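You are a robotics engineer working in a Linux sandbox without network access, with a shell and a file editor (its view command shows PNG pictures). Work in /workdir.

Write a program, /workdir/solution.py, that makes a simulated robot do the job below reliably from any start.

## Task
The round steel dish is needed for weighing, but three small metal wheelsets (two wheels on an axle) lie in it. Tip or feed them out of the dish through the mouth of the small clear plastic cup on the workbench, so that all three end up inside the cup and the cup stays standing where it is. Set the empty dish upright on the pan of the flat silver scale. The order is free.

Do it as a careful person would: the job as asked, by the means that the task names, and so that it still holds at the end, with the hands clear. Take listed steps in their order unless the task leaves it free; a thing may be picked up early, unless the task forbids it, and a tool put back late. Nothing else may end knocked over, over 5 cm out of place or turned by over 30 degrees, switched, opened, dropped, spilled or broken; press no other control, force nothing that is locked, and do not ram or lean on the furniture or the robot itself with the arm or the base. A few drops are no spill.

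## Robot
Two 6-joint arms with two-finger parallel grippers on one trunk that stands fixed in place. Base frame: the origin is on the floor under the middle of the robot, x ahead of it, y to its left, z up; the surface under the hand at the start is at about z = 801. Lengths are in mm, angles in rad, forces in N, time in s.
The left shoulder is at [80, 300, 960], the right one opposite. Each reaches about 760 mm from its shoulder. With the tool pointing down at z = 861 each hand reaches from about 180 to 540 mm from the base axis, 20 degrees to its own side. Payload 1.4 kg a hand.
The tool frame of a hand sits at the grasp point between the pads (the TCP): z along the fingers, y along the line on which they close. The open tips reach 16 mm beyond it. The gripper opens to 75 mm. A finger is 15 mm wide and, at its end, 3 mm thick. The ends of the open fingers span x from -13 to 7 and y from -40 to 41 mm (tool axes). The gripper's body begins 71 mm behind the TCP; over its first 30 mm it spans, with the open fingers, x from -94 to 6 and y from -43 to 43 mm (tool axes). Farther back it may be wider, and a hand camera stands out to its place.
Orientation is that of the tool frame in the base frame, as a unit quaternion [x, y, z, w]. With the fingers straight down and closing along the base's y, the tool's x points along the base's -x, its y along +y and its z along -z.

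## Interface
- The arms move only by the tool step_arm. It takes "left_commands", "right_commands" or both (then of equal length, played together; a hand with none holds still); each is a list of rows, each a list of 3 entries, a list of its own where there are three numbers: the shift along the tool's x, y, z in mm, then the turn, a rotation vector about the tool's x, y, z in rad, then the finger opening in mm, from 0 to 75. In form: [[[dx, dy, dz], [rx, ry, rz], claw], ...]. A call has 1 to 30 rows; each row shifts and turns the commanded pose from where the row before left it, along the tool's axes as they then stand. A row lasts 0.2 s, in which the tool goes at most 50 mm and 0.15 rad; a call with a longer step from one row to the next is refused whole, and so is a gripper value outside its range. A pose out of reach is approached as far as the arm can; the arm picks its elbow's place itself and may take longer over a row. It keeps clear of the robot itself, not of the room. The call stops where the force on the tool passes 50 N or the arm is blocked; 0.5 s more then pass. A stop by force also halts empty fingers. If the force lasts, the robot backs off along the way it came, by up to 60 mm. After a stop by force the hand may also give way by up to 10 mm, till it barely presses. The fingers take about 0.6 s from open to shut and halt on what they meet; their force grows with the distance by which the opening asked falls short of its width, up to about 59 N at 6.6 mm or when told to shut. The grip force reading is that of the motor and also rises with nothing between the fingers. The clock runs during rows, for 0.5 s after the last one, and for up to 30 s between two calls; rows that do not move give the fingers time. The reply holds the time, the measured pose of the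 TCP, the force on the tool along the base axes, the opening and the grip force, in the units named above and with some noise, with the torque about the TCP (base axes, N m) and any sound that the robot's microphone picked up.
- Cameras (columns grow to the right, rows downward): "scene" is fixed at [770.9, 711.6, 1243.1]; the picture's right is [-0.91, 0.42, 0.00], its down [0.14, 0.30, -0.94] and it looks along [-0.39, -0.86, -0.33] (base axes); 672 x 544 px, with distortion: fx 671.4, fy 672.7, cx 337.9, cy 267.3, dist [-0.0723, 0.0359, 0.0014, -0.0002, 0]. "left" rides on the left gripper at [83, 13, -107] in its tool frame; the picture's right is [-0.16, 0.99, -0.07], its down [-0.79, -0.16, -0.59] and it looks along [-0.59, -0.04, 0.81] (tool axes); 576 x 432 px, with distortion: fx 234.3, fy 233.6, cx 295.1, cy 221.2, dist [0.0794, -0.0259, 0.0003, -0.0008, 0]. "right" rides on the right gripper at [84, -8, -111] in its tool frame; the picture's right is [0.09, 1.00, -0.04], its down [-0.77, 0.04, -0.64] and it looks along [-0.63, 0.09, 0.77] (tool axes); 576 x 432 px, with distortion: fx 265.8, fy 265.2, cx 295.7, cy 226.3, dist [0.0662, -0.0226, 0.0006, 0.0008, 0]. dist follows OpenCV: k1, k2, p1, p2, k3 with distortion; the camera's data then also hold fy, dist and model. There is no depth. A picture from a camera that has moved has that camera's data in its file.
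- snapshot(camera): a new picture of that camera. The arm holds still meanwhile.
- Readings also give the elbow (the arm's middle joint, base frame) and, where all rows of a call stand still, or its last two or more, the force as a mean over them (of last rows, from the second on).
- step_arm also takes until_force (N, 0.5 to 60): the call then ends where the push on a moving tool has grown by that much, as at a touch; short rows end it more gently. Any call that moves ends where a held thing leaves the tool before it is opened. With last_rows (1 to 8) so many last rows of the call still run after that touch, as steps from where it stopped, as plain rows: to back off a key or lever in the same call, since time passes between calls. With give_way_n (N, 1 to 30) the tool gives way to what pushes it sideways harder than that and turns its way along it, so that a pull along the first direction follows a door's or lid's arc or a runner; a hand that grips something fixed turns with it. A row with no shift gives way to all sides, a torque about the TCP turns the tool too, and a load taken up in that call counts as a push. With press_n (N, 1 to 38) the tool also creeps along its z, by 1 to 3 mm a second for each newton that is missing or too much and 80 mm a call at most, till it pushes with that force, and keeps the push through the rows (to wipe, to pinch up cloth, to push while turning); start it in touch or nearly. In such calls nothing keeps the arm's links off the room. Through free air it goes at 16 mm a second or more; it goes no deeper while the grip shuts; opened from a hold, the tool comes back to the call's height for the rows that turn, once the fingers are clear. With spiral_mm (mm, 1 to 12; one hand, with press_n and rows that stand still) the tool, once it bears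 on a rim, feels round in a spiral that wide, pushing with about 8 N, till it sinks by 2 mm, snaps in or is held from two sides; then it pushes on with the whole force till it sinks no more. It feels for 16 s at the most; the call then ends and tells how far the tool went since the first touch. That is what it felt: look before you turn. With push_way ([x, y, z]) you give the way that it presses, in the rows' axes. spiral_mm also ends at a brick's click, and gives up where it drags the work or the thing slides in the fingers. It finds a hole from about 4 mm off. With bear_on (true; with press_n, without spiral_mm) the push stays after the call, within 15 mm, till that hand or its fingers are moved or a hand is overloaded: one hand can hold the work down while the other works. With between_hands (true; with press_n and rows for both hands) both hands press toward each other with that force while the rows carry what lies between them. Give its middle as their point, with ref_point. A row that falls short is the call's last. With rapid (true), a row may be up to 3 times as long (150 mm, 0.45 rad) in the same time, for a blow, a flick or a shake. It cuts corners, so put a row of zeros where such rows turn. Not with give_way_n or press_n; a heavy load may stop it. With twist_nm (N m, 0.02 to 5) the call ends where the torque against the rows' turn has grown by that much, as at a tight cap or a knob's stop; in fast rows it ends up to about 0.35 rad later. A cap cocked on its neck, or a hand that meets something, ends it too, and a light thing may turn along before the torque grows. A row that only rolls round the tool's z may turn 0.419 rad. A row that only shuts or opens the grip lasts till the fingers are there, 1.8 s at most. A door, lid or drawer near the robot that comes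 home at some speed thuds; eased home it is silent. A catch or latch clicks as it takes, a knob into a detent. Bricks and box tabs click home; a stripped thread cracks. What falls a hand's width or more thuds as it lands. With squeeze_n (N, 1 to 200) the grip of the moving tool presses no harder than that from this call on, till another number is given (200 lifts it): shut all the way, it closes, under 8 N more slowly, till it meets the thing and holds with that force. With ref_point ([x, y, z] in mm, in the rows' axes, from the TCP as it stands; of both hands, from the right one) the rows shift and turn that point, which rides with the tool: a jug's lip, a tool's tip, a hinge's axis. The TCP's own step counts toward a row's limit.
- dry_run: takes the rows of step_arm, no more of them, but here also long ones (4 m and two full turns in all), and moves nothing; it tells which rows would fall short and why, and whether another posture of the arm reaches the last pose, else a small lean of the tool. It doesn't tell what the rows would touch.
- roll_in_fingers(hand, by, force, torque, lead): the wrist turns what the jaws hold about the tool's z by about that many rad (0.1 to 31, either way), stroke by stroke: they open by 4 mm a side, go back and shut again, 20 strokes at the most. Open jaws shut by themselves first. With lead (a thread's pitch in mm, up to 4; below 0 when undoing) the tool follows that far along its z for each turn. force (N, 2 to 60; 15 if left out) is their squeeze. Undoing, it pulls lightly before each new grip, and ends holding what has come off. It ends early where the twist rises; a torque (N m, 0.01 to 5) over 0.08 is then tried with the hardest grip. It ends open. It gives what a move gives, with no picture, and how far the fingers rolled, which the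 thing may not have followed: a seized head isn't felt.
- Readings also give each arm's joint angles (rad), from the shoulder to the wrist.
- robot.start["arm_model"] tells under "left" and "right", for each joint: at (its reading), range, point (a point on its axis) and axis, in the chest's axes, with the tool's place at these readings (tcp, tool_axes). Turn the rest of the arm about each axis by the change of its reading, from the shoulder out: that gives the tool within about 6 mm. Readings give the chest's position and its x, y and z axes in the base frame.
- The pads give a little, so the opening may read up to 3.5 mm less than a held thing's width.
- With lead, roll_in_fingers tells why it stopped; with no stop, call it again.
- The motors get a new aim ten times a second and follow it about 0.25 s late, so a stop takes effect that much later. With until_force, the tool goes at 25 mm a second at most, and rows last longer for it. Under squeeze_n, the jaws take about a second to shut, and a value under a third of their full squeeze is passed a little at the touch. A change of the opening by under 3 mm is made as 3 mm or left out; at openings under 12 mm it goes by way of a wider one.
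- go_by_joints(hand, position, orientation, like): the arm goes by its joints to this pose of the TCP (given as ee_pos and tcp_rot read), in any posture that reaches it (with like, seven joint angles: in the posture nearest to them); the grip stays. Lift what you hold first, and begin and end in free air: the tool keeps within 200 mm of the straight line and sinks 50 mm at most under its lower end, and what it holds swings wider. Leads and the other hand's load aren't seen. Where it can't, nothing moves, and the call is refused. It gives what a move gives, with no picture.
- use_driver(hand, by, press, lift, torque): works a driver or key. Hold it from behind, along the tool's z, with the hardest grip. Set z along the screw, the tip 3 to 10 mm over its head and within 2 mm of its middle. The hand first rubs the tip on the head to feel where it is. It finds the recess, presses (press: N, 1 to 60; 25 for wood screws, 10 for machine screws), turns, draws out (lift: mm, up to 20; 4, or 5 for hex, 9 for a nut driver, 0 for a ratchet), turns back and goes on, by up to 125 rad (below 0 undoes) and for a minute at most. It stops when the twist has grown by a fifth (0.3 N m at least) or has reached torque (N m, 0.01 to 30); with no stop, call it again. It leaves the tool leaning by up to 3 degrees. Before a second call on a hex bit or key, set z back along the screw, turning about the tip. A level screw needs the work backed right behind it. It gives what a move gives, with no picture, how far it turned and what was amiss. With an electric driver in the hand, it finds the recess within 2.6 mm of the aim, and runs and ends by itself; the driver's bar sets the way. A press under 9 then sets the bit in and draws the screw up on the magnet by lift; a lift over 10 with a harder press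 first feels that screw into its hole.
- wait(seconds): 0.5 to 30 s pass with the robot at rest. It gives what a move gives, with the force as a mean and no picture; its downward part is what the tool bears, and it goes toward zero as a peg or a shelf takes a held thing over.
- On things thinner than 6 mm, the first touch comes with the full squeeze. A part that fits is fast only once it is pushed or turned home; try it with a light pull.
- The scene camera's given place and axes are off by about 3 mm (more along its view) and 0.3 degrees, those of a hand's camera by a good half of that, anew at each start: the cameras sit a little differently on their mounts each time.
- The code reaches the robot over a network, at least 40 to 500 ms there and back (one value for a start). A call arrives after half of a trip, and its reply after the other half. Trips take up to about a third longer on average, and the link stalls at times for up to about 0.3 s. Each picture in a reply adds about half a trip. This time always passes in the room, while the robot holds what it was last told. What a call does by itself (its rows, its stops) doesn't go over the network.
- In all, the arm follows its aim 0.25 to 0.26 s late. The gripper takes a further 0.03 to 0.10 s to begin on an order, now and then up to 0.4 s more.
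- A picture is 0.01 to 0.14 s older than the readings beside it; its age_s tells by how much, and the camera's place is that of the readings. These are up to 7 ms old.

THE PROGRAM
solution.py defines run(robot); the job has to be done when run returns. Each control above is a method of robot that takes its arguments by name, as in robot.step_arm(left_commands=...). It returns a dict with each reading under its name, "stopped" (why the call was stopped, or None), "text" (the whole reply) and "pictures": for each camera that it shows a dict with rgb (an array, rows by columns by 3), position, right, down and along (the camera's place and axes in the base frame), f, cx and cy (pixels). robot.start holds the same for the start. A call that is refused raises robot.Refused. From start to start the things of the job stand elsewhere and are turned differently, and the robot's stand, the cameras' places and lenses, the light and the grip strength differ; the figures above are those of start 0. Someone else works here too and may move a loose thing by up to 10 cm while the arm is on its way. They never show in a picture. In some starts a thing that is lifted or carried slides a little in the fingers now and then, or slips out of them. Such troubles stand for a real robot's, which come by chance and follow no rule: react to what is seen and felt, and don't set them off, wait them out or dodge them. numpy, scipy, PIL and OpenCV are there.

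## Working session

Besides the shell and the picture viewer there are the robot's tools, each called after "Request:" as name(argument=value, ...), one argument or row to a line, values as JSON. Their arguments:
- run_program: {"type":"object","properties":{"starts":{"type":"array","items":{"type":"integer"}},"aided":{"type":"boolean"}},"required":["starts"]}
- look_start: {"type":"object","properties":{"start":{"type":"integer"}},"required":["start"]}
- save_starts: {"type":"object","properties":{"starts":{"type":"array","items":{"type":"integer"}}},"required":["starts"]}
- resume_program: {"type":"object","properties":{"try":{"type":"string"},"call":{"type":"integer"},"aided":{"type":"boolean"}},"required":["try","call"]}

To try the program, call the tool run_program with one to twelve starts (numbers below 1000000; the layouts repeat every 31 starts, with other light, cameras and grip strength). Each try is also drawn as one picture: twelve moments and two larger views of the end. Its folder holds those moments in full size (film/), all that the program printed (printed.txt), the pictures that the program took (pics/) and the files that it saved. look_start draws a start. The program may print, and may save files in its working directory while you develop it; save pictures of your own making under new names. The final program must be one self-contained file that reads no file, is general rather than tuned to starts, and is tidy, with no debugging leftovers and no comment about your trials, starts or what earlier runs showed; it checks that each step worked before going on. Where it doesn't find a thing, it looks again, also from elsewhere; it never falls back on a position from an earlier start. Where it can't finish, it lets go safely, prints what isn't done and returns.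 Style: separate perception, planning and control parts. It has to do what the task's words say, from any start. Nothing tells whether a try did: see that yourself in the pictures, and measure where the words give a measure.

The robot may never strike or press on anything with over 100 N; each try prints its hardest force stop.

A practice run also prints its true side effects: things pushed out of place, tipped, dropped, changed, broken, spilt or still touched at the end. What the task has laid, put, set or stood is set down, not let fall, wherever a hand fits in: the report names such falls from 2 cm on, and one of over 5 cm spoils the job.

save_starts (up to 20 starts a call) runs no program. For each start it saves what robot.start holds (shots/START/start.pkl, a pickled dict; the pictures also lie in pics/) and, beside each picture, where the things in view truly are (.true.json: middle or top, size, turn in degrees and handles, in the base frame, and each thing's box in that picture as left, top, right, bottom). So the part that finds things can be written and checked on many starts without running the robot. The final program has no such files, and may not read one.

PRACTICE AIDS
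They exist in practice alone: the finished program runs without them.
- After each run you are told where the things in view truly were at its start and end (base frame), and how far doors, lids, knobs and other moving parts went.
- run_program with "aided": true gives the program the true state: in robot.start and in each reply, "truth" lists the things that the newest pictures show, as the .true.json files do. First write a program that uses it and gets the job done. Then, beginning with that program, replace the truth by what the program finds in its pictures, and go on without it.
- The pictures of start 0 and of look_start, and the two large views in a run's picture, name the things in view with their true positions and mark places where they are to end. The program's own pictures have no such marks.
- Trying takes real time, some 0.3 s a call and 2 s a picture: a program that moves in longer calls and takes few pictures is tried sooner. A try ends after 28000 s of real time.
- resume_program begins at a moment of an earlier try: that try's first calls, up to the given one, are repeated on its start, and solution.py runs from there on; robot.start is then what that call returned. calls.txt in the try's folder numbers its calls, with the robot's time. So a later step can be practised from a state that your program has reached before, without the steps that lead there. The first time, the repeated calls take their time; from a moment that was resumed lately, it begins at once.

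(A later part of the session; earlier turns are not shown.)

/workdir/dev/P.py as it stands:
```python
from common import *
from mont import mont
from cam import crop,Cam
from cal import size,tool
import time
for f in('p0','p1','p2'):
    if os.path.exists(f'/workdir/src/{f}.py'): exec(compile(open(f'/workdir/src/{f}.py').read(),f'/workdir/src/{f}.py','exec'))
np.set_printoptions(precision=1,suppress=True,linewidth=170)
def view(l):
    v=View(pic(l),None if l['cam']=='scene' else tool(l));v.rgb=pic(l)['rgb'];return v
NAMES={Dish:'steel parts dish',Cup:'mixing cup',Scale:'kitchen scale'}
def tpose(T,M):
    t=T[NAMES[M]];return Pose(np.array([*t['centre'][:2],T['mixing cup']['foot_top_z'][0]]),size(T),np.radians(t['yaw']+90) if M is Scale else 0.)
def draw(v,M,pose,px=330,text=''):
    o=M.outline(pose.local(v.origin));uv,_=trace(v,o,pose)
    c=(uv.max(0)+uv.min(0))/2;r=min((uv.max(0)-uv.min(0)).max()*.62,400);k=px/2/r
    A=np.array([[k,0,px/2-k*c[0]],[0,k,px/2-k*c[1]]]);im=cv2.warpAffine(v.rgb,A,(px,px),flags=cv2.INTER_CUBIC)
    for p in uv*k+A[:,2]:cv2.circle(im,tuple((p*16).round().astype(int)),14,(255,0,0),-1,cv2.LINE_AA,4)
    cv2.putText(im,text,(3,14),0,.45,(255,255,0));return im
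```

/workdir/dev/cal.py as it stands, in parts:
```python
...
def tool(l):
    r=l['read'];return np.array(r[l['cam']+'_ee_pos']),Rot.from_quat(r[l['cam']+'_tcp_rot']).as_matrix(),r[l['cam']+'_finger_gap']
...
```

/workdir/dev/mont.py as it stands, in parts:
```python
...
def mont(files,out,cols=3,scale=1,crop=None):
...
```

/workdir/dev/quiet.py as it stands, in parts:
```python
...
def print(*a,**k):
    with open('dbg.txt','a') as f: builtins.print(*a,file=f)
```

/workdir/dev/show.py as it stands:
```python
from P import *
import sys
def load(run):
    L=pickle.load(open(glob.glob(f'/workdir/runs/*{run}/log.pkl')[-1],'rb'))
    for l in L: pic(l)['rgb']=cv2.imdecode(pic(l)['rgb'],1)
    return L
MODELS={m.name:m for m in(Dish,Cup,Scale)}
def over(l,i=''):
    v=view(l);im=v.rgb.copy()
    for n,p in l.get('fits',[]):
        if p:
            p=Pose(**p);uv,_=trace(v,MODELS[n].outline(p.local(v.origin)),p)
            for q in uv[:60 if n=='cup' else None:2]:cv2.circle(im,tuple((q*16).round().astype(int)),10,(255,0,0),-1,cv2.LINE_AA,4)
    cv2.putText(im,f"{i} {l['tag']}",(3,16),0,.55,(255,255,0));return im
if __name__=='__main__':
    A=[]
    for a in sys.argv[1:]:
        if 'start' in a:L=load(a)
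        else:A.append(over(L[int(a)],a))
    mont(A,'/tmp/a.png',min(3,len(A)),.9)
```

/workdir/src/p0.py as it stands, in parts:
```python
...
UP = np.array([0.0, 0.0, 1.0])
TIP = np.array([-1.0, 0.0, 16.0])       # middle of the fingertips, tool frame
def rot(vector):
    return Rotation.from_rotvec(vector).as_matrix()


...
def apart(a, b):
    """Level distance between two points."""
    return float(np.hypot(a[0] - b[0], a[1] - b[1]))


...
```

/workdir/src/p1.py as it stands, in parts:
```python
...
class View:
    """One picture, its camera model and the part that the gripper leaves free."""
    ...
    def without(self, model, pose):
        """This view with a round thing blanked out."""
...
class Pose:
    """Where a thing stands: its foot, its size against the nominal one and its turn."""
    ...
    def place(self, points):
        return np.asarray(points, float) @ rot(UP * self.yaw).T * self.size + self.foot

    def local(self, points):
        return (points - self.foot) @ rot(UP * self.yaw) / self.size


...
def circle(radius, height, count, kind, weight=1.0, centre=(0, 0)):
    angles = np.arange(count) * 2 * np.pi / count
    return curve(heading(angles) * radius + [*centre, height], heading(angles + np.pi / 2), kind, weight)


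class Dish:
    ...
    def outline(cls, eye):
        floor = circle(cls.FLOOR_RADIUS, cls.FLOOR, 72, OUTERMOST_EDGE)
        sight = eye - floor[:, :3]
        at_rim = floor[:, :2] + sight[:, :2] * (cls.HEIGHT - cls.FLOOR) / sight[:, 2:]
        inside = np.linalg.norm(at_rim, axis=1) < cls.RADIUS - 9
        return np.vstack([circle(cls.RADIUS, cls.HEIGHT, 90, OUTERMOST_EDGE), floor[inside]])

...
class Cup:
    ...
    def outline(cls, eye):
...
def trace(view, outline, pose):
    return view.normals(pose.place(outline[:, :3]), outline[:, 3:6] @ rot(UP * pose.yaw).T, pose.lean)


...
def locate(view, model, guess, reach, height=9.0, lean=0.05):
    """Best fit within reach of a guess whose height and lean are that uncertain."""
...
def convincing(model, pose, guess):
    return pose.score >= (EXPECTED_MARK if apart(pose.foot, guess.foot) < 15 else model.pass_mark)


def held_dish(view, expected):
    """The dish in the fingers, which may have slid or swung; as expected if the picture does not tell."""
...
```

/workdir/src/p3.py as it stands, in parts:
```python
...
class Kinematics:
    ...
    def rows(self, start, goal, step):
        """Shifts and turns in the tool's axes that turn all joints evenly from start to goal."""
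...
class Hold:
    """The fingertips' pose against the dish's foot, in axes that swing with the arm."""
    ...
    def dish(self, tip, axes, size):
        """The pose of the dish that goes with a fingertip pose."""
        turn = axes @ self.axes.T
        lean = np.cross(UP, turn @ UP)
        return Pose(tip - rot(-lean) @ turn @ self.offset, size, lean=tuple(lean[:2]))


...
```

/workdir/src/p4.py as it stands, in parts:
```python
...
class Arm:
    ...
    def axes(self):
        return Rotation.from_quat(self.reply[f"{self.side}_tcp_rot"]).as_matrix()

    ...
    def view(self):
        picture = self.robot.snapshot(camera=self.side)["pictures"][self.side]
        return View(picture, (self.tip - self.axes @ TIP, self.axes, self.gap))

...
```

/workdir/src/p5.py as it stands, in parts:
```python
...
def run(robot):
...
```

View /tmp/a.png

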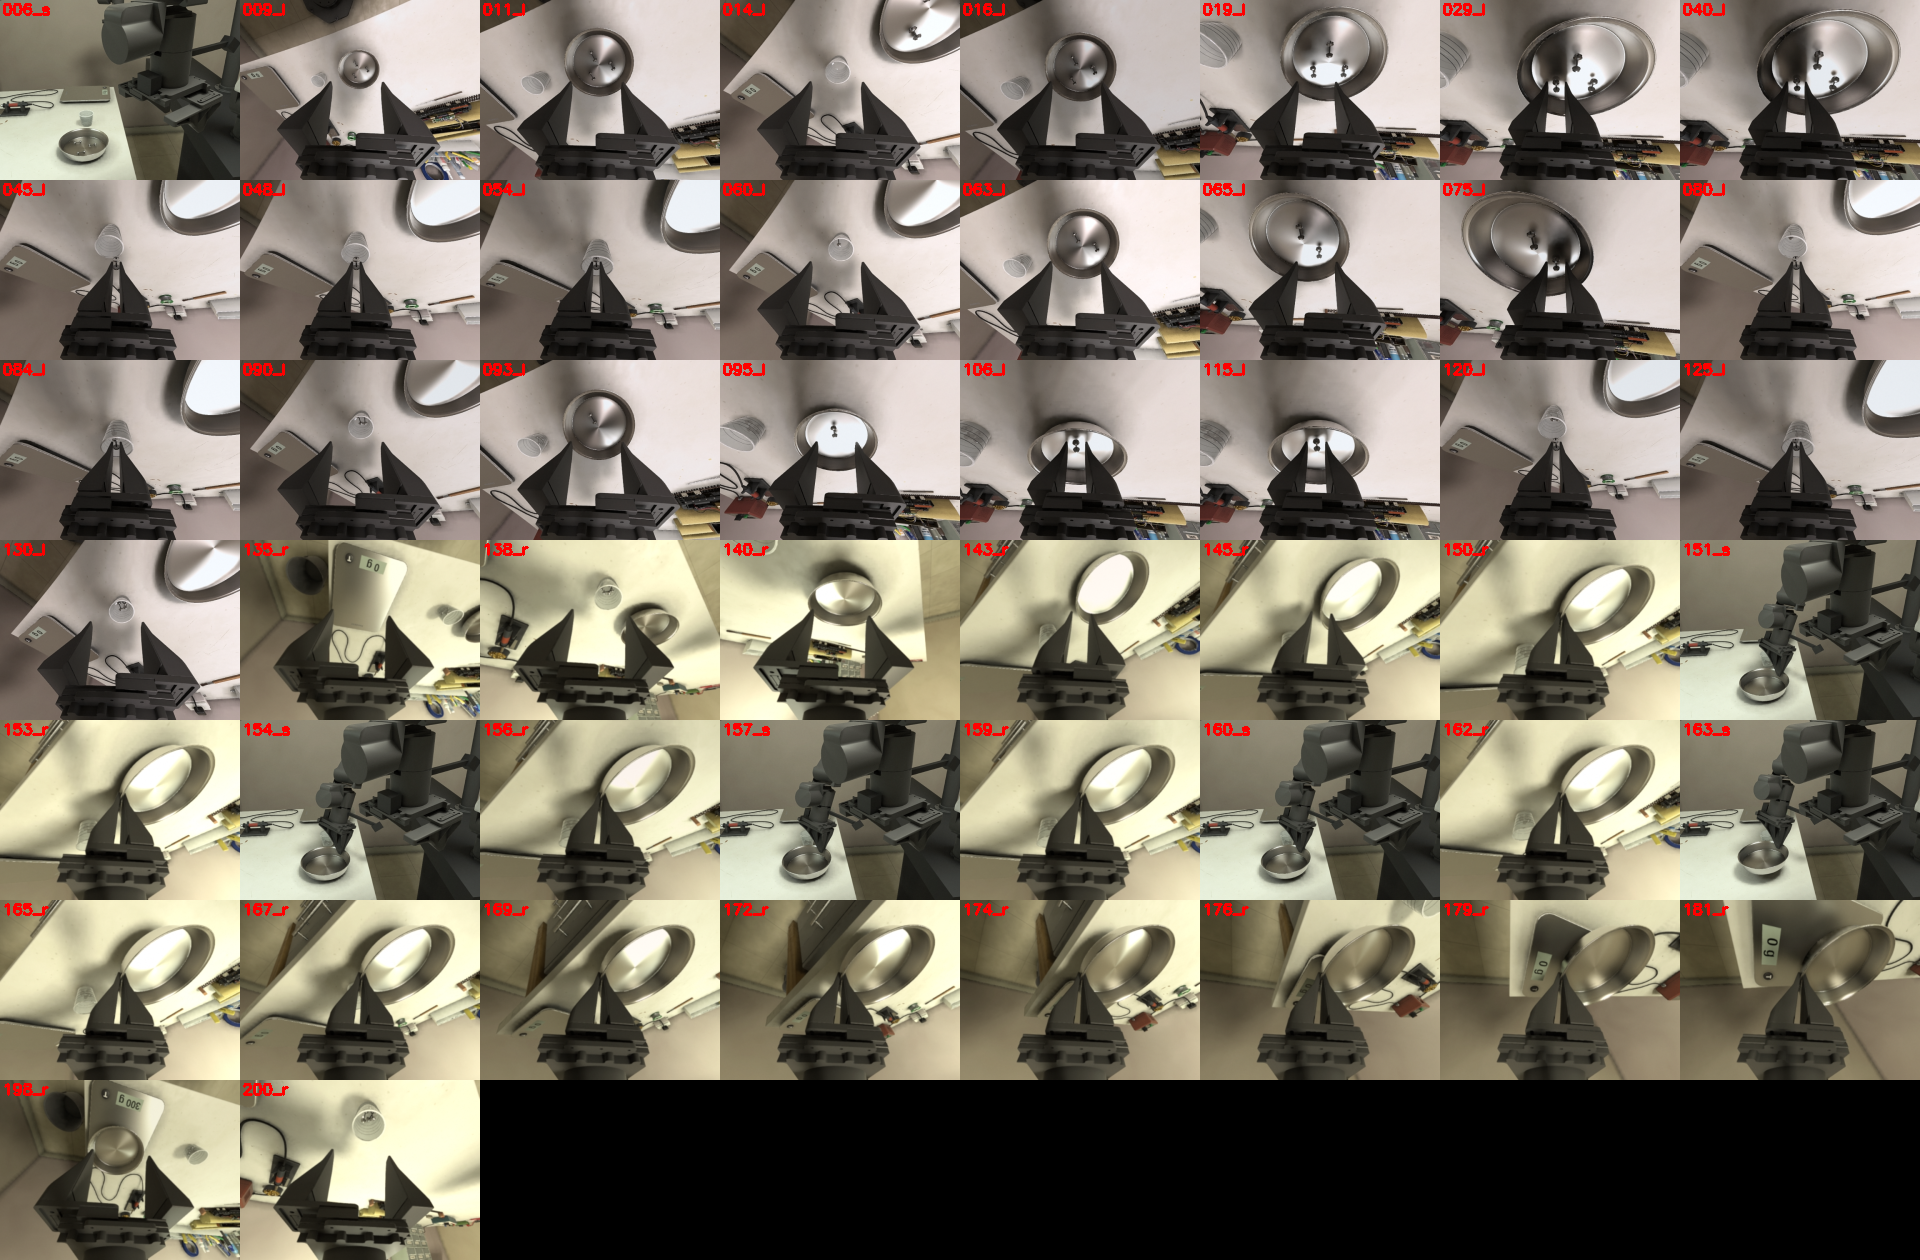

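Request:
run_program(
  starts=[40013],
  aided=true,
)

```text
start 40013: the program ran to its end; ended at 273 s after 167 calls; force stops 0; side effects: none; picture: runs/027_start40013/film.png
truly, at the start (base frame, mm): spare wheelset middle [468.0, 202.0, 760.0], turned -77.0 degrees; mixing cup middle [455.0, 17.0, 766.0], turned -28.0 degrees; spare wheelset middle [479.0, 150.0, 760.0], turned -77.0 degrees; spare wheelset middle [436.0, 168.0, 760.0], turned -77.0 degrees; steel parts dish middle [460.0, 173.0, 762.0], turned -77.0 degrees; kitchen scale pan top [479.0, -234.0, 759.0], turned -92.0 degrees; kitchen scale tare button middle [379.0, -282.0, 760.0], slid to -0.0 (shut 0.0, open 2.0); kitchen scale middle [462.0, -233.0, 750.0], turned -92.0 degrees
truly, at the end (base frame, mm): spare wheelset middle [457.0, 24.0, 751.0], turned -95.0 degrees; mixing cup middle [456.0, 16.0, 766.0], turned -30.0 degrees; spare wheelset middle [457.0, 9.0, 751.0], turned -87.0 degrees; spare wheelset middle [452.0, 18.0, 751.0], turned -89.0 degrees; steel parts dish middle [483.0, -235.0, 779.0], turned -116.0 degrees; kitchen scale pan top [479.0, -234.0, 759.0], turned -92.0 degrees; kitchen scale tare button middle [379.0, -282.0, 760.0], slid to -0.0 (shut 0.0, open 2.0); kitchen scale middle [462.0, -233.0, 750.0], turned -92.0 degrees
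truly, parts that move: kitchen scale tare button slides from 0 (shut) to 2 (open) mm: -0 at the start, -0 to -0 on the way, -0 at the end; rear truck turns from 0 (shut) to 4 (open) degrees: 0 at the start, 0 to 0 on the way, 0 at the end; motor flywheel turns from 0 (shut) to 360 (open) degrees: 0 at the start, 0 to 0 on the way, 0 at the end; harness socket turns from -25 (shut) to 90 (open) degrees: -25 at the start, -25 to -25 on the way, -25 at the end; wire harness turns from -100 (shut) to 0 (open) degrees: -0 at the start, -0 to -0 on the way, -0 at the end; top pedestal drawer slides from 0 (shut) to 431 (open) mm: 0 at the start, 0 to 0 on the way, 0 at the end; front truck turns from 0 (shut) to 4 (open) degrees: -0 at the start, -0 to -0 on the way, -0 at the end; rear coupler turns from 0 (shut) to 18 (open) degrees: 0 at the start, 0 to 0 on the way, 0 at the end
```

```bash
cd /workdir/dev && cat ../runs/026_start40013/pics/167_right.json | head -c 700; echo; sed -n '125,150p' ../runs/026_start40013/calls.txt | tr '\n' ';' | cut -c1-900; echo; grep -A60 "plan_carry" ../runs/027_start40013/dbg.txt | grep -v "^watch\|scene" | cut -c1-150 | sed 's/w\[[^ ]* //g' | head -52
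```

```text
{"position": [278.5, 105.1, 906.5], "right": [0.5005, 0.8165, 0.2877], "down": [0.3809, -0.5062, 0.7738], "along": [0.7775, -0.2777, -0.5643], "f": 248.4, "cx": 294.4, "cy": 222.4, "fy": 248.7, "dist": [0.0326, -0.0099, 0.0026, 0.0003, 0], "model": "radial", "age_s": 0.025}
125 191.5 s snapshot;126 193.1 s step_arm;127 193.4 s snapshot;128 195.5 s snapshot;129 196.9 s step_arm;130 197.2 s snapshot;131 199.4 s snapshot;132 200.8 s step_arm;133 201.1 s snapshot;134 203.6 s snapshot;135 205.0 s step_arm;136 205.4 s snapshot;137 207.7 s snapshot;138 209.1 s step_arm;139 209.4 s snapshot;140 213.7 s step_arm;141 213.9 s snapshot;142 218.1 s step_arm;143 218.3 s snapshot;144 222.2 s step_arm;145 222.6 s snapshot;146 226.5 s step_arm;147 226.8 s snapshot;148 230.7 s step_arm;149 231.0 s snapshot;150 238.1 s step_arm;

plan_carry [-63.    0.   23.4]
   r c112 t180 travel<grasp [406.9 124.4 824.7] err [-1.2 -0.7 -8. ] tilt24 F [-1. -0. -1.] gap 24.0 
PIC 29 right c113 view<grasp<move_dish cup[456,16,766] dish[460,173,762] scale[462,-233,750]
find dish [458.2 181.8 747.9] s0.927 yaw0 lean[-0.5 -1.4] sc0.96
   r c114 t182 turn_joints<nudge [404.9 125.5 800.2] err [0.8 0.5 6.1] tilt23 F [-2. -3.  1.] gap 24.0 
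PIC 30 right c115 view<grasp<move_dish cup[456,16,766] dish[460,173,762] scale[462,-233,750]
find dish [455.3 183.  747.5] s0.927 yaw0 lean[-0.5 -1.4] sc0.96
   r c116 t184 turn_joints<nudge [411.  132.8 783.3] err [-1.6 -1.8  4.5] tilt23 F [-4. -6.  0.] gap 24.0 
   r c117 t185 turn_joints<nudge [415.2 136.2 771.9] err [-2.9 -1.   3.9] tilt23 F [-5. -5.  1.] gap 24.0 
   r c118 t186 turn_joints<trim [415.6 134.7 772. ] err [0.1 2.8 6.2] tilt23 F [-1.  1.  1.] gap 24.0 
   r c119 t188 grasp<move_dish [416.  133.9 771.4] err [0.6 2.  5.6] tilt23 F [-3. -3.  0.] gap 4.0 
PIC 31 right c120 view<carry<move_dish cup[456,16,766] dish[458,174,763]^2 scale[462,-233,750]
held [456.7 183.4 745.9] s0.927 yaw0 lean[-0.5 -3.7] sc0.95 off [-64.1   0.   25.5]
find cup None
   r c122 t192 turn_joints<nudge [411.9 129.7 776.5] err [-2.2 -1.9 -3.5] tilt20 F [-2. -3. -1.] gap 4.0 
PIC 33 right c123 view<carry<move_dish cup[456,16,766] dish[453,170,763]^2 scale[462,-233,750]
held [452.2 179.  751. ] s0.927 yaw0 lean[-2.4 -0.5] sc0.94 off [-63.7  -0.1  25.5]
find cup None
   r c125 t197 turn_joints<nudge [406.9 123.9 781.7] err [-12.6 -14.2 -24.4] tilt17 F [-7. -8. -4.] gap 4.0 
PIC 35 right c126 view<carry<move_dish cup[456,16,766] dish[447,163,765]^5 scale[462,-233,750]
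held [445.5 172.  756.3] s0.927 yaw-0 lean[-3.5  1.2] sc0.92 off [-61.7  -0.5  25.4]
find cup None
   r c128 t201 turn_joints<nudge [419.6 138.  799.7] err [-11.4 -13.1 -22.8] tilt20 F [-5. -5. -4.] gap 4.0 
PIC 37 right c129 view<carry<move_dish cup[456,16,766] dish[461,178,787]^2 scale[462,-233,750]
held [458.5 186.5 774.4] s0.927 yaw-0 lean[-0.9 -1. ] sc0.94 off [-62.2  -0.7  25.3]
find cup None
   r c131 t205 turn_joints<nudge [412.4 130.8 802.1] err [-12.8 -14.  -32.8] tilt18 F [ 4.  4. -5.] gap 4.0 
PIC 39 right c132 view<carry<move_dish cup[456,16,766] dish[454,170,786]^4 scale[462,-233,750]
held [451.3 179.  776.8] s0.927 yaw-0 lean[-2.8  0.6] sc0.93 off [-61.9  -0.5  25.3]
find cup None
   r c134 t209 turn_joints<nudge [418.3 135.8 818.3] err [-12.5 -14.9 -32.8] tilt21 F [ 7. 10. -3.] gap 4.0 
PIC 41 right c135 view<carry<move_dish cup[456,16,766] dish[459,176,804]^2 scale[462,-233,750]
held [456.7 184.1 792.3] s0.927 yaw-0 lean[-1.1 -1.1] sc0.94 off [-61.7  -0.9  26. ]
find cup [469.2  16.3 743.1] s0.927 yaw0 lean[ 0.2 -0.5] sc0.52
   r c136 t213 turn_joints<nudge [467.1  93.2 814.7] err [-13.1 -10.1 -11. ] tilt21 F [-1.  0. -1.] gap 4.0 
PIC 42 right c137 view<carry<move_dish cup[456,16,766] dish[513,129,803]^1 scale[462,-233,750]
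held [511.1 136.8 788.6] s0.927 yaw-0 lean[-1.3 -1.5] sc0.93 off [-62.   -0.7  26.1]
find cup [460.1  21.9 745.4] s0.927 yaw0 lean[-1.2 -1.6] sc0.64
   r c138 t217 turn_joints<nudge [512.8  46.5 807.1] err [-15.9 -10.1 -15.4] tilt21 F [-2.  0. -3.] gap 4.0 
PIC 43 right c139 view<carry<move_dish cup[456,16,766] dish[563,77,796]^1 scale[462,-233,750]
held [562.3  85.1 780.5] s0.927 yaw-0 lean[-1.3 -1.8] sc0.89 off [-62.8  -0.5  26.6]
find cup [459.   19.  744.8] s0.927 yaw0 lean[-0.9 -1.3] sc0.85
   r c140 t220 turn_joints<nudge [519.2 -20.8 798.6] err [-18.3  -9.9 -27.9] tilt19 F [10.  6. -4.] gap 4.0 
PIC 44 right c141 view<carry<move_dish cup[456,16,766] dish[572,5,786]^3 scale[462,-233,750]
held [572.1  11.7 773.5] s0.927 yaw-0 lean[-2.1  1.3] sc0.91 off [-62.1  -0.2  25.1]
find cup [456.5  17.8 743.3] s0.927 yaw0 lean[-1.1 -1.5] sc0.72
   r c142 t224 turn_joints<nudge [498.7 -81.9 806.9] err [-17.5  -7.4 -23.9] tilt21 F [ 8.  4. -4.] gap 4.0 
PIC 45 right c143 view<carry<move_dish cup[456,16,766] dish[554,-59,799]^1 scale[462,-233,750]
held [554.4 -53.6 781.2] s0.927 yaw-0 lean[-1.2 -1.2] sc0.84 off [-62.5  -0.5  25.7]
find cup None
   r c144 t228 turn_joints<nudge [ 468.2 -143.4  807.8] err [-18.6  -6.3 -19.1] tilt21 F [ 4.  2. -6.] gap 4.0 
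```

```bash
cd /workdir/dev && cat > /tmp/z.py <<'EOF'
from show import *
import json
exec(open('/workdir/src/p3.py').read())
L=load('027_start40013');l=L[31];pos,ax,gap=tool(l);v0=view(l)
Rct=v0.axes@ax; pct=(v0.origin-pos)@ax
hold=None;A=[]
d0=Pose(**dict(l['fits'])['dish']); tip0=pos+ax@TIP
hold=Hold(tip0-d0.foot,rot([*d0.lean,0]).T@ax)
cup=Pose(np.array([456,22,745.]),.927,lean=(-.015,-.025))
for n in (138,150,153,156,159,162,165,167,169,172,174,176,179,181,200):
    p=json.load(open(f'/workdir/runs/026_start40013/pics/{n}_right.json'));p['rgb']=cv2.imread(f'/workdir/runs/026_start40013/pics/{n}_right.png')[...,::-1].copy()
    C=np.array([p[k] for k in('right','down','along')]);a=Rotation.from_matrix(C.T@Rct).as_matrix();q=np.array(p['position'])-a@pct
    held=140<n<190
    v=View(p,(q,a,4 if held else 75));tip=q+a@TIP
    s=''
    if held:
        d=held_dish(v,hold.dish(tip,a,.927));v=v.without(Dish,d);s=f'dish {d.foot} lean {np.degrees(d.lean)} {d.score:.2f} from cup {apart(d.foot,[456,22]):.0f}'
    c=locate(v,Cup,cup,25)
    if c.score<.6:c=max(c,locate(v,Cup,cup,115),key=lambda p:p.score)
    ok=convincing(Cup,c,cup)
    if ok:cup=c
    print(n,'tip',tip,s,'| cup',c.foot,np.degrees(c.lean),round(c.score,2),ok)
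    if 162<=n<=176:
        im=p['rgb'].copy();uv,_=trace(v,Cup.outline(cup.local(v.origin)),cup)
        for x in uv[:60]:cv2.circle(im,tuple(x.round().astype(int)),1,(255,0,0),-1)
        A.append(im)
mont(A,'/tmp/a.png',3,.9)
EOF
PYTHONPATH=.:$PYTHONPATH python /tmp/z.py
```

```text
138 tip [459.3   8.9 843.6]  | cup [453.9  20.9 746.4] [-0.4 -1.6] 0.79 True
150 tip [416.4 133.6 770.7] dish [456.8 182.7 746.2] lean [-0.4 -3.1] 0.95 from cup 161 | cup [352.5  59.  738.3] [ 1.5 -1.5] 0.37 False
153 tip [412.6 129.4 775.9] dish [451.6 177.7 751.1] lean [-2.1 -0.5] 0.92 from cup 156 | cup [350.   67.5 751.4] [ 0.  -2.5] 0.35 False
156 tip [409.5 125.8 780.1] dish [448.  174.  755.6] lean [-3.4  0.8] 0.91 from cup 152 | cup [350.1  64.9 755.8] [-0.7 -0.6] 0.35 False
159 tip [412.2 129.1 784.2] dish [450.7 177.2 759.8] lean [-2.3  0.1] 0.92 from cup 155 | cup [350.3  72.  758.9] [ 0.6 -2.3] 0.35 False
162 tip [417.8 135.6 804.4] dish [456.6 183.9 779.6] lean [-1.2 -1. ] 0.92 from cup 162 | cup [474.2   8.8 728.8] [ 2.4 -0.2] 0.49 True
165 tip [416.  133.6 817.4] dish [454.8 181.9 792.6] lean [-1.8 -0.5] 0.92 from cup 160 | cup [482.8  -1.1 725.9] [4.9 1.6] 0.47 False
167 tip [382.1  74.4 805.4] dish [421.5 122.2 780.6] lean [-1.7 -0.9] 0.92 from cup 106 | cup [355.5 -40.9 726.2] [2.  2.1] 0.34 False
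169 tip [346.9  11.5 805.9] dish [388.9  58.6 781.4] lean [-1.7 -1.1] 0.94 from cup 76 | cup [719.3 159.2 736.3] [ 0.9 -2.8] 0.25 False
172 tip [325.8 -47.9 805.3] dish [371.8  -3.5 779.9] lean [-1.2 -1.3] 0.90 from cup 88 | cup [572.7 -60.  735.2] [ 1.7 -3.9] 0.26 False
174 tip [ 336.3 -104.6  807. ] dish [388.5 -66.8 781.1] lean [-1.6 -1.1] 0.85 from cup 112 | cup [349.7 -71.5 720.3] [ 3.  -5.3] 0.27 False
176 tip [ 364.5 -157.4  804.5] dish [ 420.6 -129.9  779.4] lean [-1.2 -0.9] 0.82 from cup 156 | cup [459.5  -5.2 730.2] [ 1.  -2.1] 0.31 False
179 tip [ 397.9 -206.7  804.4] dish [ 458.4 -189.   779.8] lean [-1.4  0.1] 0.80 from cup 211 | cup [593.3 -88.8 732.6] [ 3.4 -1.1] 0.03 False
181 tip [ 416.4 -241.9  807.3] dish [ 474.6 -230.   781.5] lean [-1.  -3.8] 0.76 from cup 253 | cup [474.2   8.8 728.8] [ 2.4 -0.2] 0.0 False
200 tip [481.5  -6.7 835. ]  | cup [461.  -10.5 743.7] [ 1.4 -3.1] 0.88 True
```

View /tmp/a.png

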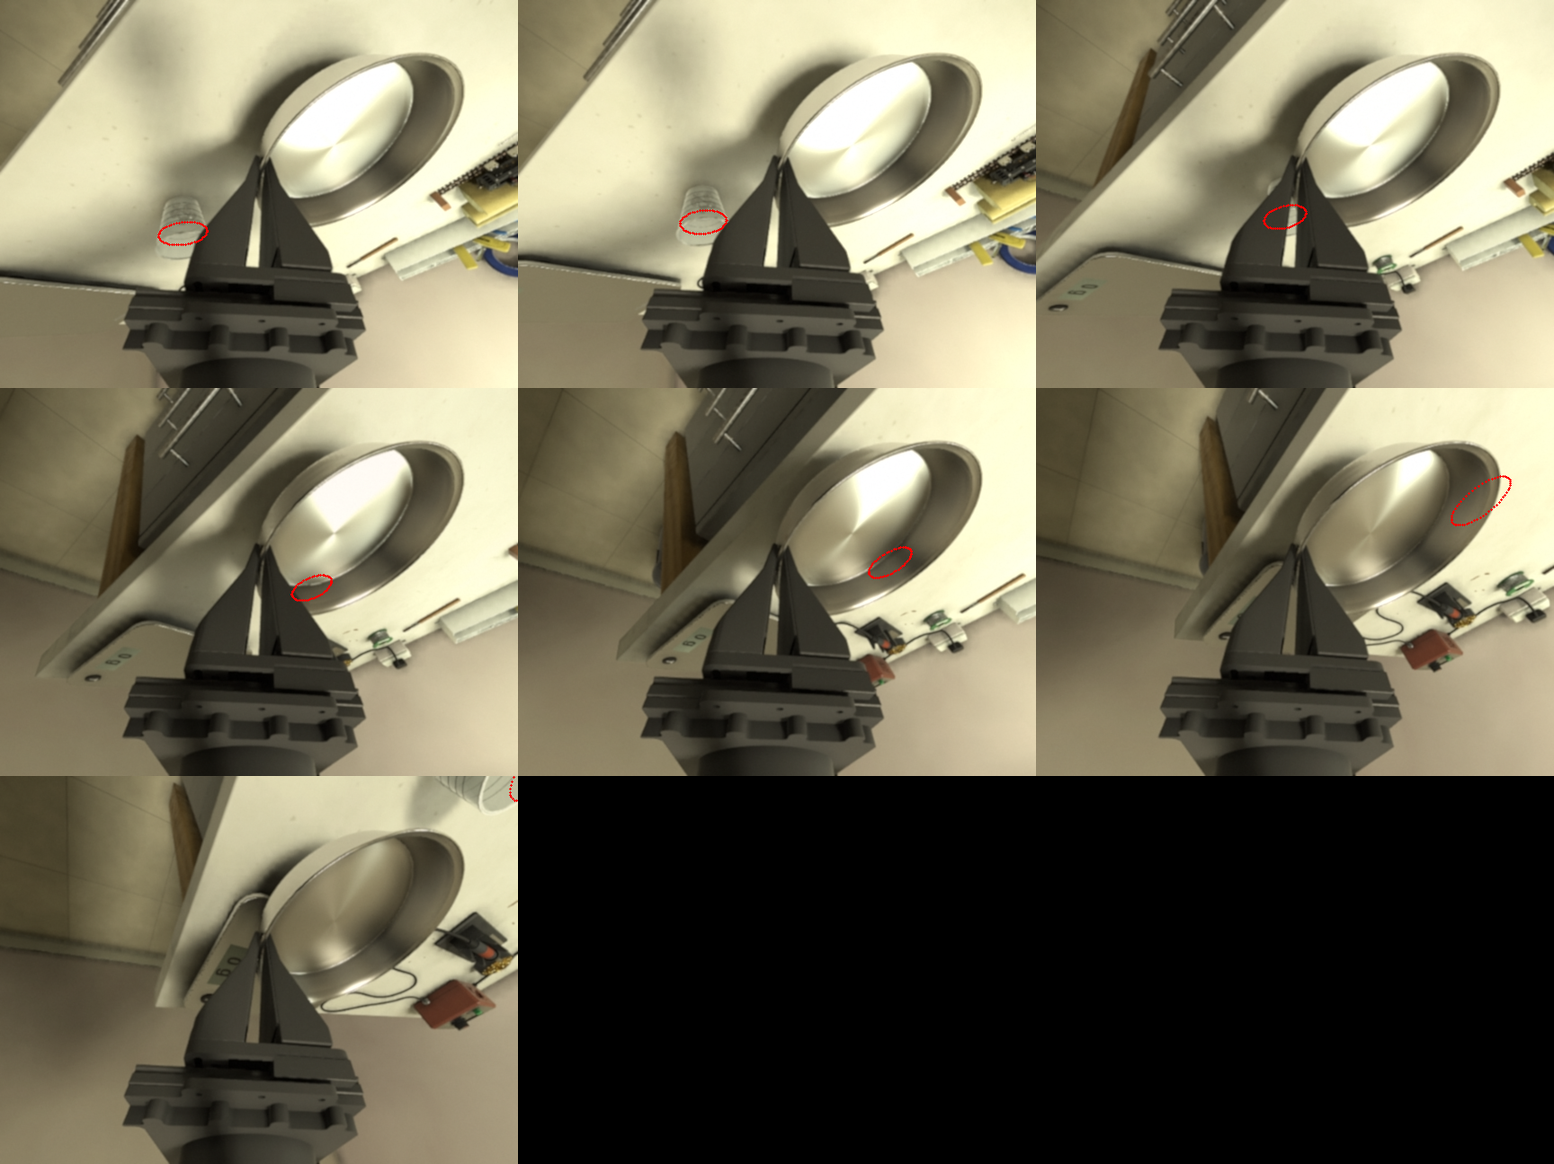

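```bash
cd /workdir/dev && cat > far.py <<'EOF'
from show import *
from multiprocessing import Pool
def one(d):
    name=d.split('/')[-1]
    try: L=load(name)
    except Exception as e: return []
    out=[];close={};k=0;new=True
    for i,l in enumerate(L):
        F={n:Pose(**p) if p else None for n,p in l.get('fits',[])}
        if 'inspect' in l['tag']:
            new=True
            for n,p in F.items():
                if p: close[l['cam'],n]=p
        if 'view<carry' in l['tag']:
            if new:k+=1;new=False;first=F['dish']
            v=view(l).without(Dish,F['dish']);c=close[l['cam'],'cup']
            r=dict(run=name,i=i,k=k,cam=l['cam'],close=c,old=F.get('cup'),dish=F['dish'],moved=apart(first.foot,F['dish'].foot),
                   near=locate(v,Cup,c,25,height=2.),wide=locate(v,Cup,c,115,height=2.),truth={t['name']:t for t in l['truth']})
            if 'scale' in F:
                s=close[l['cam'],'scale'];r.update(sclose=s,sold=F['scale'],swide=locate(v,Scale,s,25,height=2.))
            out.append({a:(b.__dict__ if isinstance(b,Pose) else b) for a,b in r.items()})
    return out
if __name__=='__main__':
    ds=sorted(d for d in glob.glob('/workdir/runs/0*') if int(d.split('/')[-1][:3]) in (17,18,19,23,25,27))
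    with Pool(2) as p: R=sum(p.map(one,ds,1),[])
    pickle.dump(R,open('/tmp/far.pkl','wb'));print(len(R))
EOF
time OMP_NUM_THREADS=1 python far.py
cat > far2.py <<'EOF'
from show import *
R=[{a:(Pose(**b) if isinstance(b,dict) and 'foot' in b else b) for a,b in r.items()} for r in pickle.load(open('/tmp/far.pkl','rb'))]
for key,th in(('old',0),('near',.48),('near',.55),('wide',.48),('wide',.55)):
    ok=[r for r in R if r[key] and r[key].score>th]
    e=np.array([apart(r[key].foot,r['close'].foot) for r in ok])
    C={(r['run'],r['k']) for r in R};S={(r['run'],r['k']) for r in ok if r['moved']<25}
    print(key,th,len(ok),'err pct',np.percentile(e,[50,90,99]),np.sort(e)[-5:],'confirmed',len(S),'/',len(C))
E={k:[] for k in('sclose','sold','swide')}
for r in R:
    if r.get('sold') and 'kitchen scale' in r['truth'] and 'steel parts dish' in r['truth']:
        t=np.subtract(r['truth']['steel parts dish']['centre'],r['truth']['kitchen scale']['centre'])
        if np.hypot(*t[:2])>50:continue
        for k in E:E[k].append(r['dish'].place(UP*22)-r[k].place(UP*9.2)-t)
for k,e in E.items():print(k,len(e),np.mean(e,0),np.std(e,0),abs(np.array(e)).max(0))
for k in('sold','swide'):
    e=[apart(r[k].foot,r['sclose'].foot) for r in R if r.get(k) and r[k].score>.48];print(k,len(e),np.sort(e)[-5:])
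EOF
python far2.py
```

```text
529
old 0 173 err pct [ 4.6  9.  17.5] [15.9 16.5 17.3 18.  19.6] confirmed 26 / 55
near 0.48 172 err pct [ 4.8  9.  17.6] [16.5 16.8 17.3 18.5 19.7] confirmed 25 / 55
near 0.55 156 err pct [ 4.6  8.8 17.8] [16.5 16.8 17.3 18.5 19.7] confirmed 22 / 55
wide 0.48 173 err pct [ 4.8  9.1 17.6] [16.8 16.8 17.3 18.4 19.7] confirmed 25 / 55
wide 0.55 156 err pct [ 4.6  8.9 17.8] [16.8 16.8 17.3 18.4 19.7] confirmed 22 / 55
sclose 25 [-1.4 -2.9  5. ] [3.7 5.2 4.2] [ 9.4 11.3 13.6]
sold 25 [-1.5 -2.2  1.9] [1.1 1.8 1.5] [3.7 4.7 6.4]
swide 25 [-1.4 -3.3  3.6] [1.9 2.5 3.1] [ 7.8 12.6 13.7]
sold 104 [10.6 11.1 11.7 14.1 16.7]
swide 103 [10.1 10.7 11.5 12.7 18.9]
real	2m23.456s
user	4m39.287s
sys	0m2.055s
```

```bash
cd /workdir/dev && cat >> far2.py <<'EOF'
print()
E={k:[] for k in('close','old','wide')};rows=[]
for r in R:
    if 'mixing cup' in r['truth'] and 'steel parts dish' in r['truth']:
        t=apart(r['truth']['steel parts dish']['centre'],r['truth']['mixing cup']['centre'])
        if r['moved']>25: rows.append((round(t-102.1*r['dish'].size),r['run'],r['i']))
        if t>170:continue
        for k in E:
            if r[k] and r[k].score>(.55 if k=='wide' else 0):E[k].append((round(apart(r['dish'].foot,r[k].foot)-t,1),round(r[k].score,2)))
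for k,e in E.items():print(k,len(e),np.mean(e,0)[0].round(1),np.std(e,0)[0].round(1),sorted(e)[-5:])
print('least true rim gaps',sorted(rows)[:8])
EOF
python far2.py | tail -4; sed -i 's/^    ok=convincing.*/    c=locate(v,Cup,Pose(np.array([453.9,20.9,746.4]),.927,lean=(-.007,-.028)),115,height=2.);ok=False/' /tmp/z.py; PYTHONPATH=.:$PYTHONPATH python /tmp/z.py | cut -d'|' -f2 | sed -n '5,8p'
```

```text
close 148 0.2 4.9 [(8.5, 0.85), (9.4, 0.82), (9.6, 0.85), (12.6, 0.83), (13.2, 0.83)]
old 60 -0.1 2.4 [(2.4, 0.71), (5.0, 0.64), (6.6, 0.63), (8.2, 0.52), (9.5, 0.6)]
wide 58 -0.3 2.1 [(2.7, 0.71), (3.2, 0.78), (3.4, 0.71), (5.4, 0.56), (6.2, 0.6)]
least true rim gaps [(5, '017_start109', 35), (9, '017_start111', 37), (15, '017_start103', 32), (15, '019_start130', 43), (16, '017_start102', 32), (16, '017_start107', 34), (16, '017_start119', 35), (17, '017_start107', 35)]
 cup [348.9 130.3 747.8] [-2.1 -0.2] 0.34 False
 cup [468.8  11.5 745.1] [ 6.6 -0.4] 0.41 False
 cup [458.6  24.  747.5] [ 0. -2.] 0.52 False
 cup [342.4 -21.2 745.9] [ 0.6 -1.6] 0.32 False
```

```bash
cd /workdir/dev && cat > /tmp/y.py <<'EOF'
from show import *
R=[{a:(Pose(**b) if isinstance(b,dict) and 'foot' in b else b) for a,b in r.items()} for r in pickle.load(open('/tmp/far.pkl','rb'))]
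for run in('017_start109','017_start111','017_start103'):
    for r in R:
        if r['run']==run and 'mixing cup' in r['truth']:
            d=r['truth']['steel parts dish'];c=r['truth']['mixing cup']
            print(run[-3:],r['i'],'seen',r['dish'].foot,'cup',r['close'].foot,r['old'] and r['old'].foot,'true',d['centre'],c['centre'],'gap',round(apart(d['centre'],c['centre'])-102.1*r['dish'].size),'planned',round(apart(r['dish'].foot,r['close'].foot)-102.1*r['dish'].size))
EOF
PYTHONPATH=.:$PYTHONPATH python /tmp/y.py | sed 's/\.0//g'; ls
```

```text
109 27 seen [416.3 156.1 825. ] cup [448.8  -3.1 826.6] None true [418, 158, 847] [449, -3, 850] gap 59 planned 57
109 28 seen [414.4 151.7 829.4] cup [448.8  -3.1 826.6] None true [415, 153, 847] [449, -3, 850] gap 55 planned 54
109 29 seen [413.9 146.4 833.9] cup [448.8  -3.1 826.6] None true [414, 148, 848] [449, -3, 850] gap 50 planned 48
109 30 seen [420.5 153.  845.7] cup [448.8  -3.1 826.6] None true [421, 156, 863] [449, -3, 850] gap 56 planned 54
109 31 seen [419.5 153.7 858.3] cup [448.8  -3.1 826.6] None true [419, 157, 875] [449, -3, 850] gap 58 planned 54
109 32 seen [483.8 123.4 869.7] cup [448.8  -3.1 826.6] [444.3  -5.7 828.8] true [483, 127, 889] [449, -3, 850] gap 29 planned 26
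109 33 seen [538.7  77.9 865.3] cup [448.8  -3.1 826.6] [447.6  -2.9 829. ] true [538, 81, 885] [449, -3, 850] gap 17 planned 16
109 34 seen [573.4  25.4 859.4] cup [448.8  -3.1 826.6] [441.3   5.2 820.1] true [572, 29, 878] [449, -3, 850] gap 22 planned 23
109 35 seen [554.6 -43.3 867.2] cup [448.8  -3.1 826.6] None true [553, -40, 888] [449, -3, 850] gap 5 planned 8
109 36 seen [ 529.4 -104.9  867.8] cup [448.8  -3.1 826.6] None true [528, -102, 889] [449, -3, 850] gap 22 planned 25
109 37 seen [ 495.8 -166.1  869.1] cup [448.8  -3.1 826.6] None true [496, -161, 891] [449, -3, 850] gap 60 planned 65
109 38 seen [ 460.9 -223.1  866.1] cup [448.8  -3.1 826.6] None true [462, -218, 887] [449, -3, 850] gap 110 planned 115
109 39 seen [ 449.3 -253.9  867.6] cup [448.8  -3.1 826.6] None true [450, -250, 889] [449, -3, 850] gap 142 planned 146
111 30 seen [504.5 155.3 840. ] cup [448.4   2.3 837.6] [444.4   3.  837.8] true [507, 151, 859] [450, -4, 861] gap 59 planned 57
111 31 seen [507.2 155.8 845.5] cup [448.4   2.3 837.6] [446.2   1.8 839.2] true [508, 150, 859] [450, -4, 861] gap 58 planned 58
111 32 seen [508.1 152.9 847.8] cup [448.4   2.3 837.6] [445.5   1.1 837.8] true [507, 148, 859] [450, -4, 861] gap 56 planned 56
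111 33 seen [508.5 146.9 854.2] cup [448.4   2.3 837.6] [446.6   1.4 839.6] true [508, 142, 865] [450, -4, 861] gap 51 planned 50
111 34 seen [511.6 151.2 878.3] cup [448.4   2.3 837.6] [446.9   0.9 843.8] true [512, 147, 892] [450, -4, 861] gap 57 planned 56
111 35 seen [544.2  87.8 866.5] cup [448.4   2.3 837.6] [451.1   0.9 843.9] true [542, 84, 879] [450, -4, 861] gap 21 planned 22
111 36 seen [574.5  28.8 874.6] cup [448.4   2.3 837.6] [441.6   4.6 834.3] true [572, 26, 890] [450, -4, 861] gap 19 planned 23
111 37 seen [561.8 -39.4 876.5] cup [448.4   2.3 837.6] None true [559, -41, 893] [450, -4, 861] gap 9 planned 15
111 38 seen [ 537.5 -104.4  876.2] cup [448.4   2.3 837.6] None true [534, -106, 894] [450, -4, 861] gap 26 planned 33
111 39 seen [ 510.1 -170.6  876. ] cup [448.4   2.3 837.6] None true [508, -169, 895] [450, -4, 861] gap 69 planned 77
111 40 seen [ 484.7 -233.8  881.9] cup [448.4   2.3 837.6] None true [484, -231, 900] [450, -4, 861] gap 123 planned 133
111 41 seen [ 474.1 -266.7  881.6] cup [448.4   2.3 837.6] None true [473, -263, 899] [450, -4, 861] gap 154 planned 164
103 27 seen [483.9 194.  729.7] cup [382.3 110.3 730.2] [380.9 116.9 732.5] true [485, 185, 740] [385, 102, 744] gap 38 planned 40
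103 28 seen [483.1 190.7 736.9] cup [382.3 110.3 730.2] [380.9 116.5 733. ] true [484, 182, 742] [385, 102, 744] gap 36 planned 37
103 29 seen [481.7 182.3 742.6] cup [382.3 110.3 730.2] [382.1 117.4 733.7] true [482, 172, 744] [385, 102, 744] gap 28 planned 31
103 30 seen [486.7 189.8 749.8] cup [382.3 110.3 730.2] [383.2 116.9 731.8] true [487, 180, 752] [385, 102, 744] gap 37 planned 40
103 31 seen [486.3 191.7 761.4] cup [382.3 110.3 730.2] [382.8 117.2 731.8] true [486, 182, 764] [385, 102, 744] gap 37 planned 41
103 32 seen [493.2 119.  761.4] cup [382.3 110.3 730.2] [388.4 113.6 730.4] true [491, 112, 767] [385, 102, 744] gap 15 planned 20
103 33 seen [502.5  58.1 762.4] cup [382.3 110.3 730.2] None true [501, 53, 771] [385, 102, 744] gap 34 planned 39
103 34 seen [506.8 -12.9 764.4] cup [382.3 110.3 730.2] None true [505, -16, 773] [385, 102, 744] gap 77 planned 84
103 35 seen [512.  -81.5 762.4] cup [382.3 110.3 730.2] None true [508, -82, 774] [385, 102, 744] gap 130 planned 140
103 36 seen [ 511.2 -149.8  773.2] cup [382.3 110.3 730.2] None true [509, -148, 788] [385, 102, 744] gap 187 planned 199
103 37 seen [ 515.2 -201.8  768.5] cup [382.3 110.3 730.2] None true [514, -197, 782] [385, 102, 744] gap 234 planned 248
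P.py
base0.py
base1.py
build.sh
cal.py
cam.py
common.py
ddrop.py
drop.py
e1.py
e2.py
e3.py
ed.py
empty.py
far.py
far2.py
final_026.py
fp.py
high.py
hook.py
kin.py
lg.sh
lint.py
mont.py
moved.py
moved2.py
quiet.py
show.py
sum.py
t1.py
t10.py
t11.py
t12.py
t13.py
t14.py
t15.py
t16.py
t17.py
t18.py
t19.py
t2.py
t20.py
t21.py
t22.py
t3.py
t4.py
t5.py
t6.py
t7.py
t8.py
t9.py
wall.py
ws.py
```

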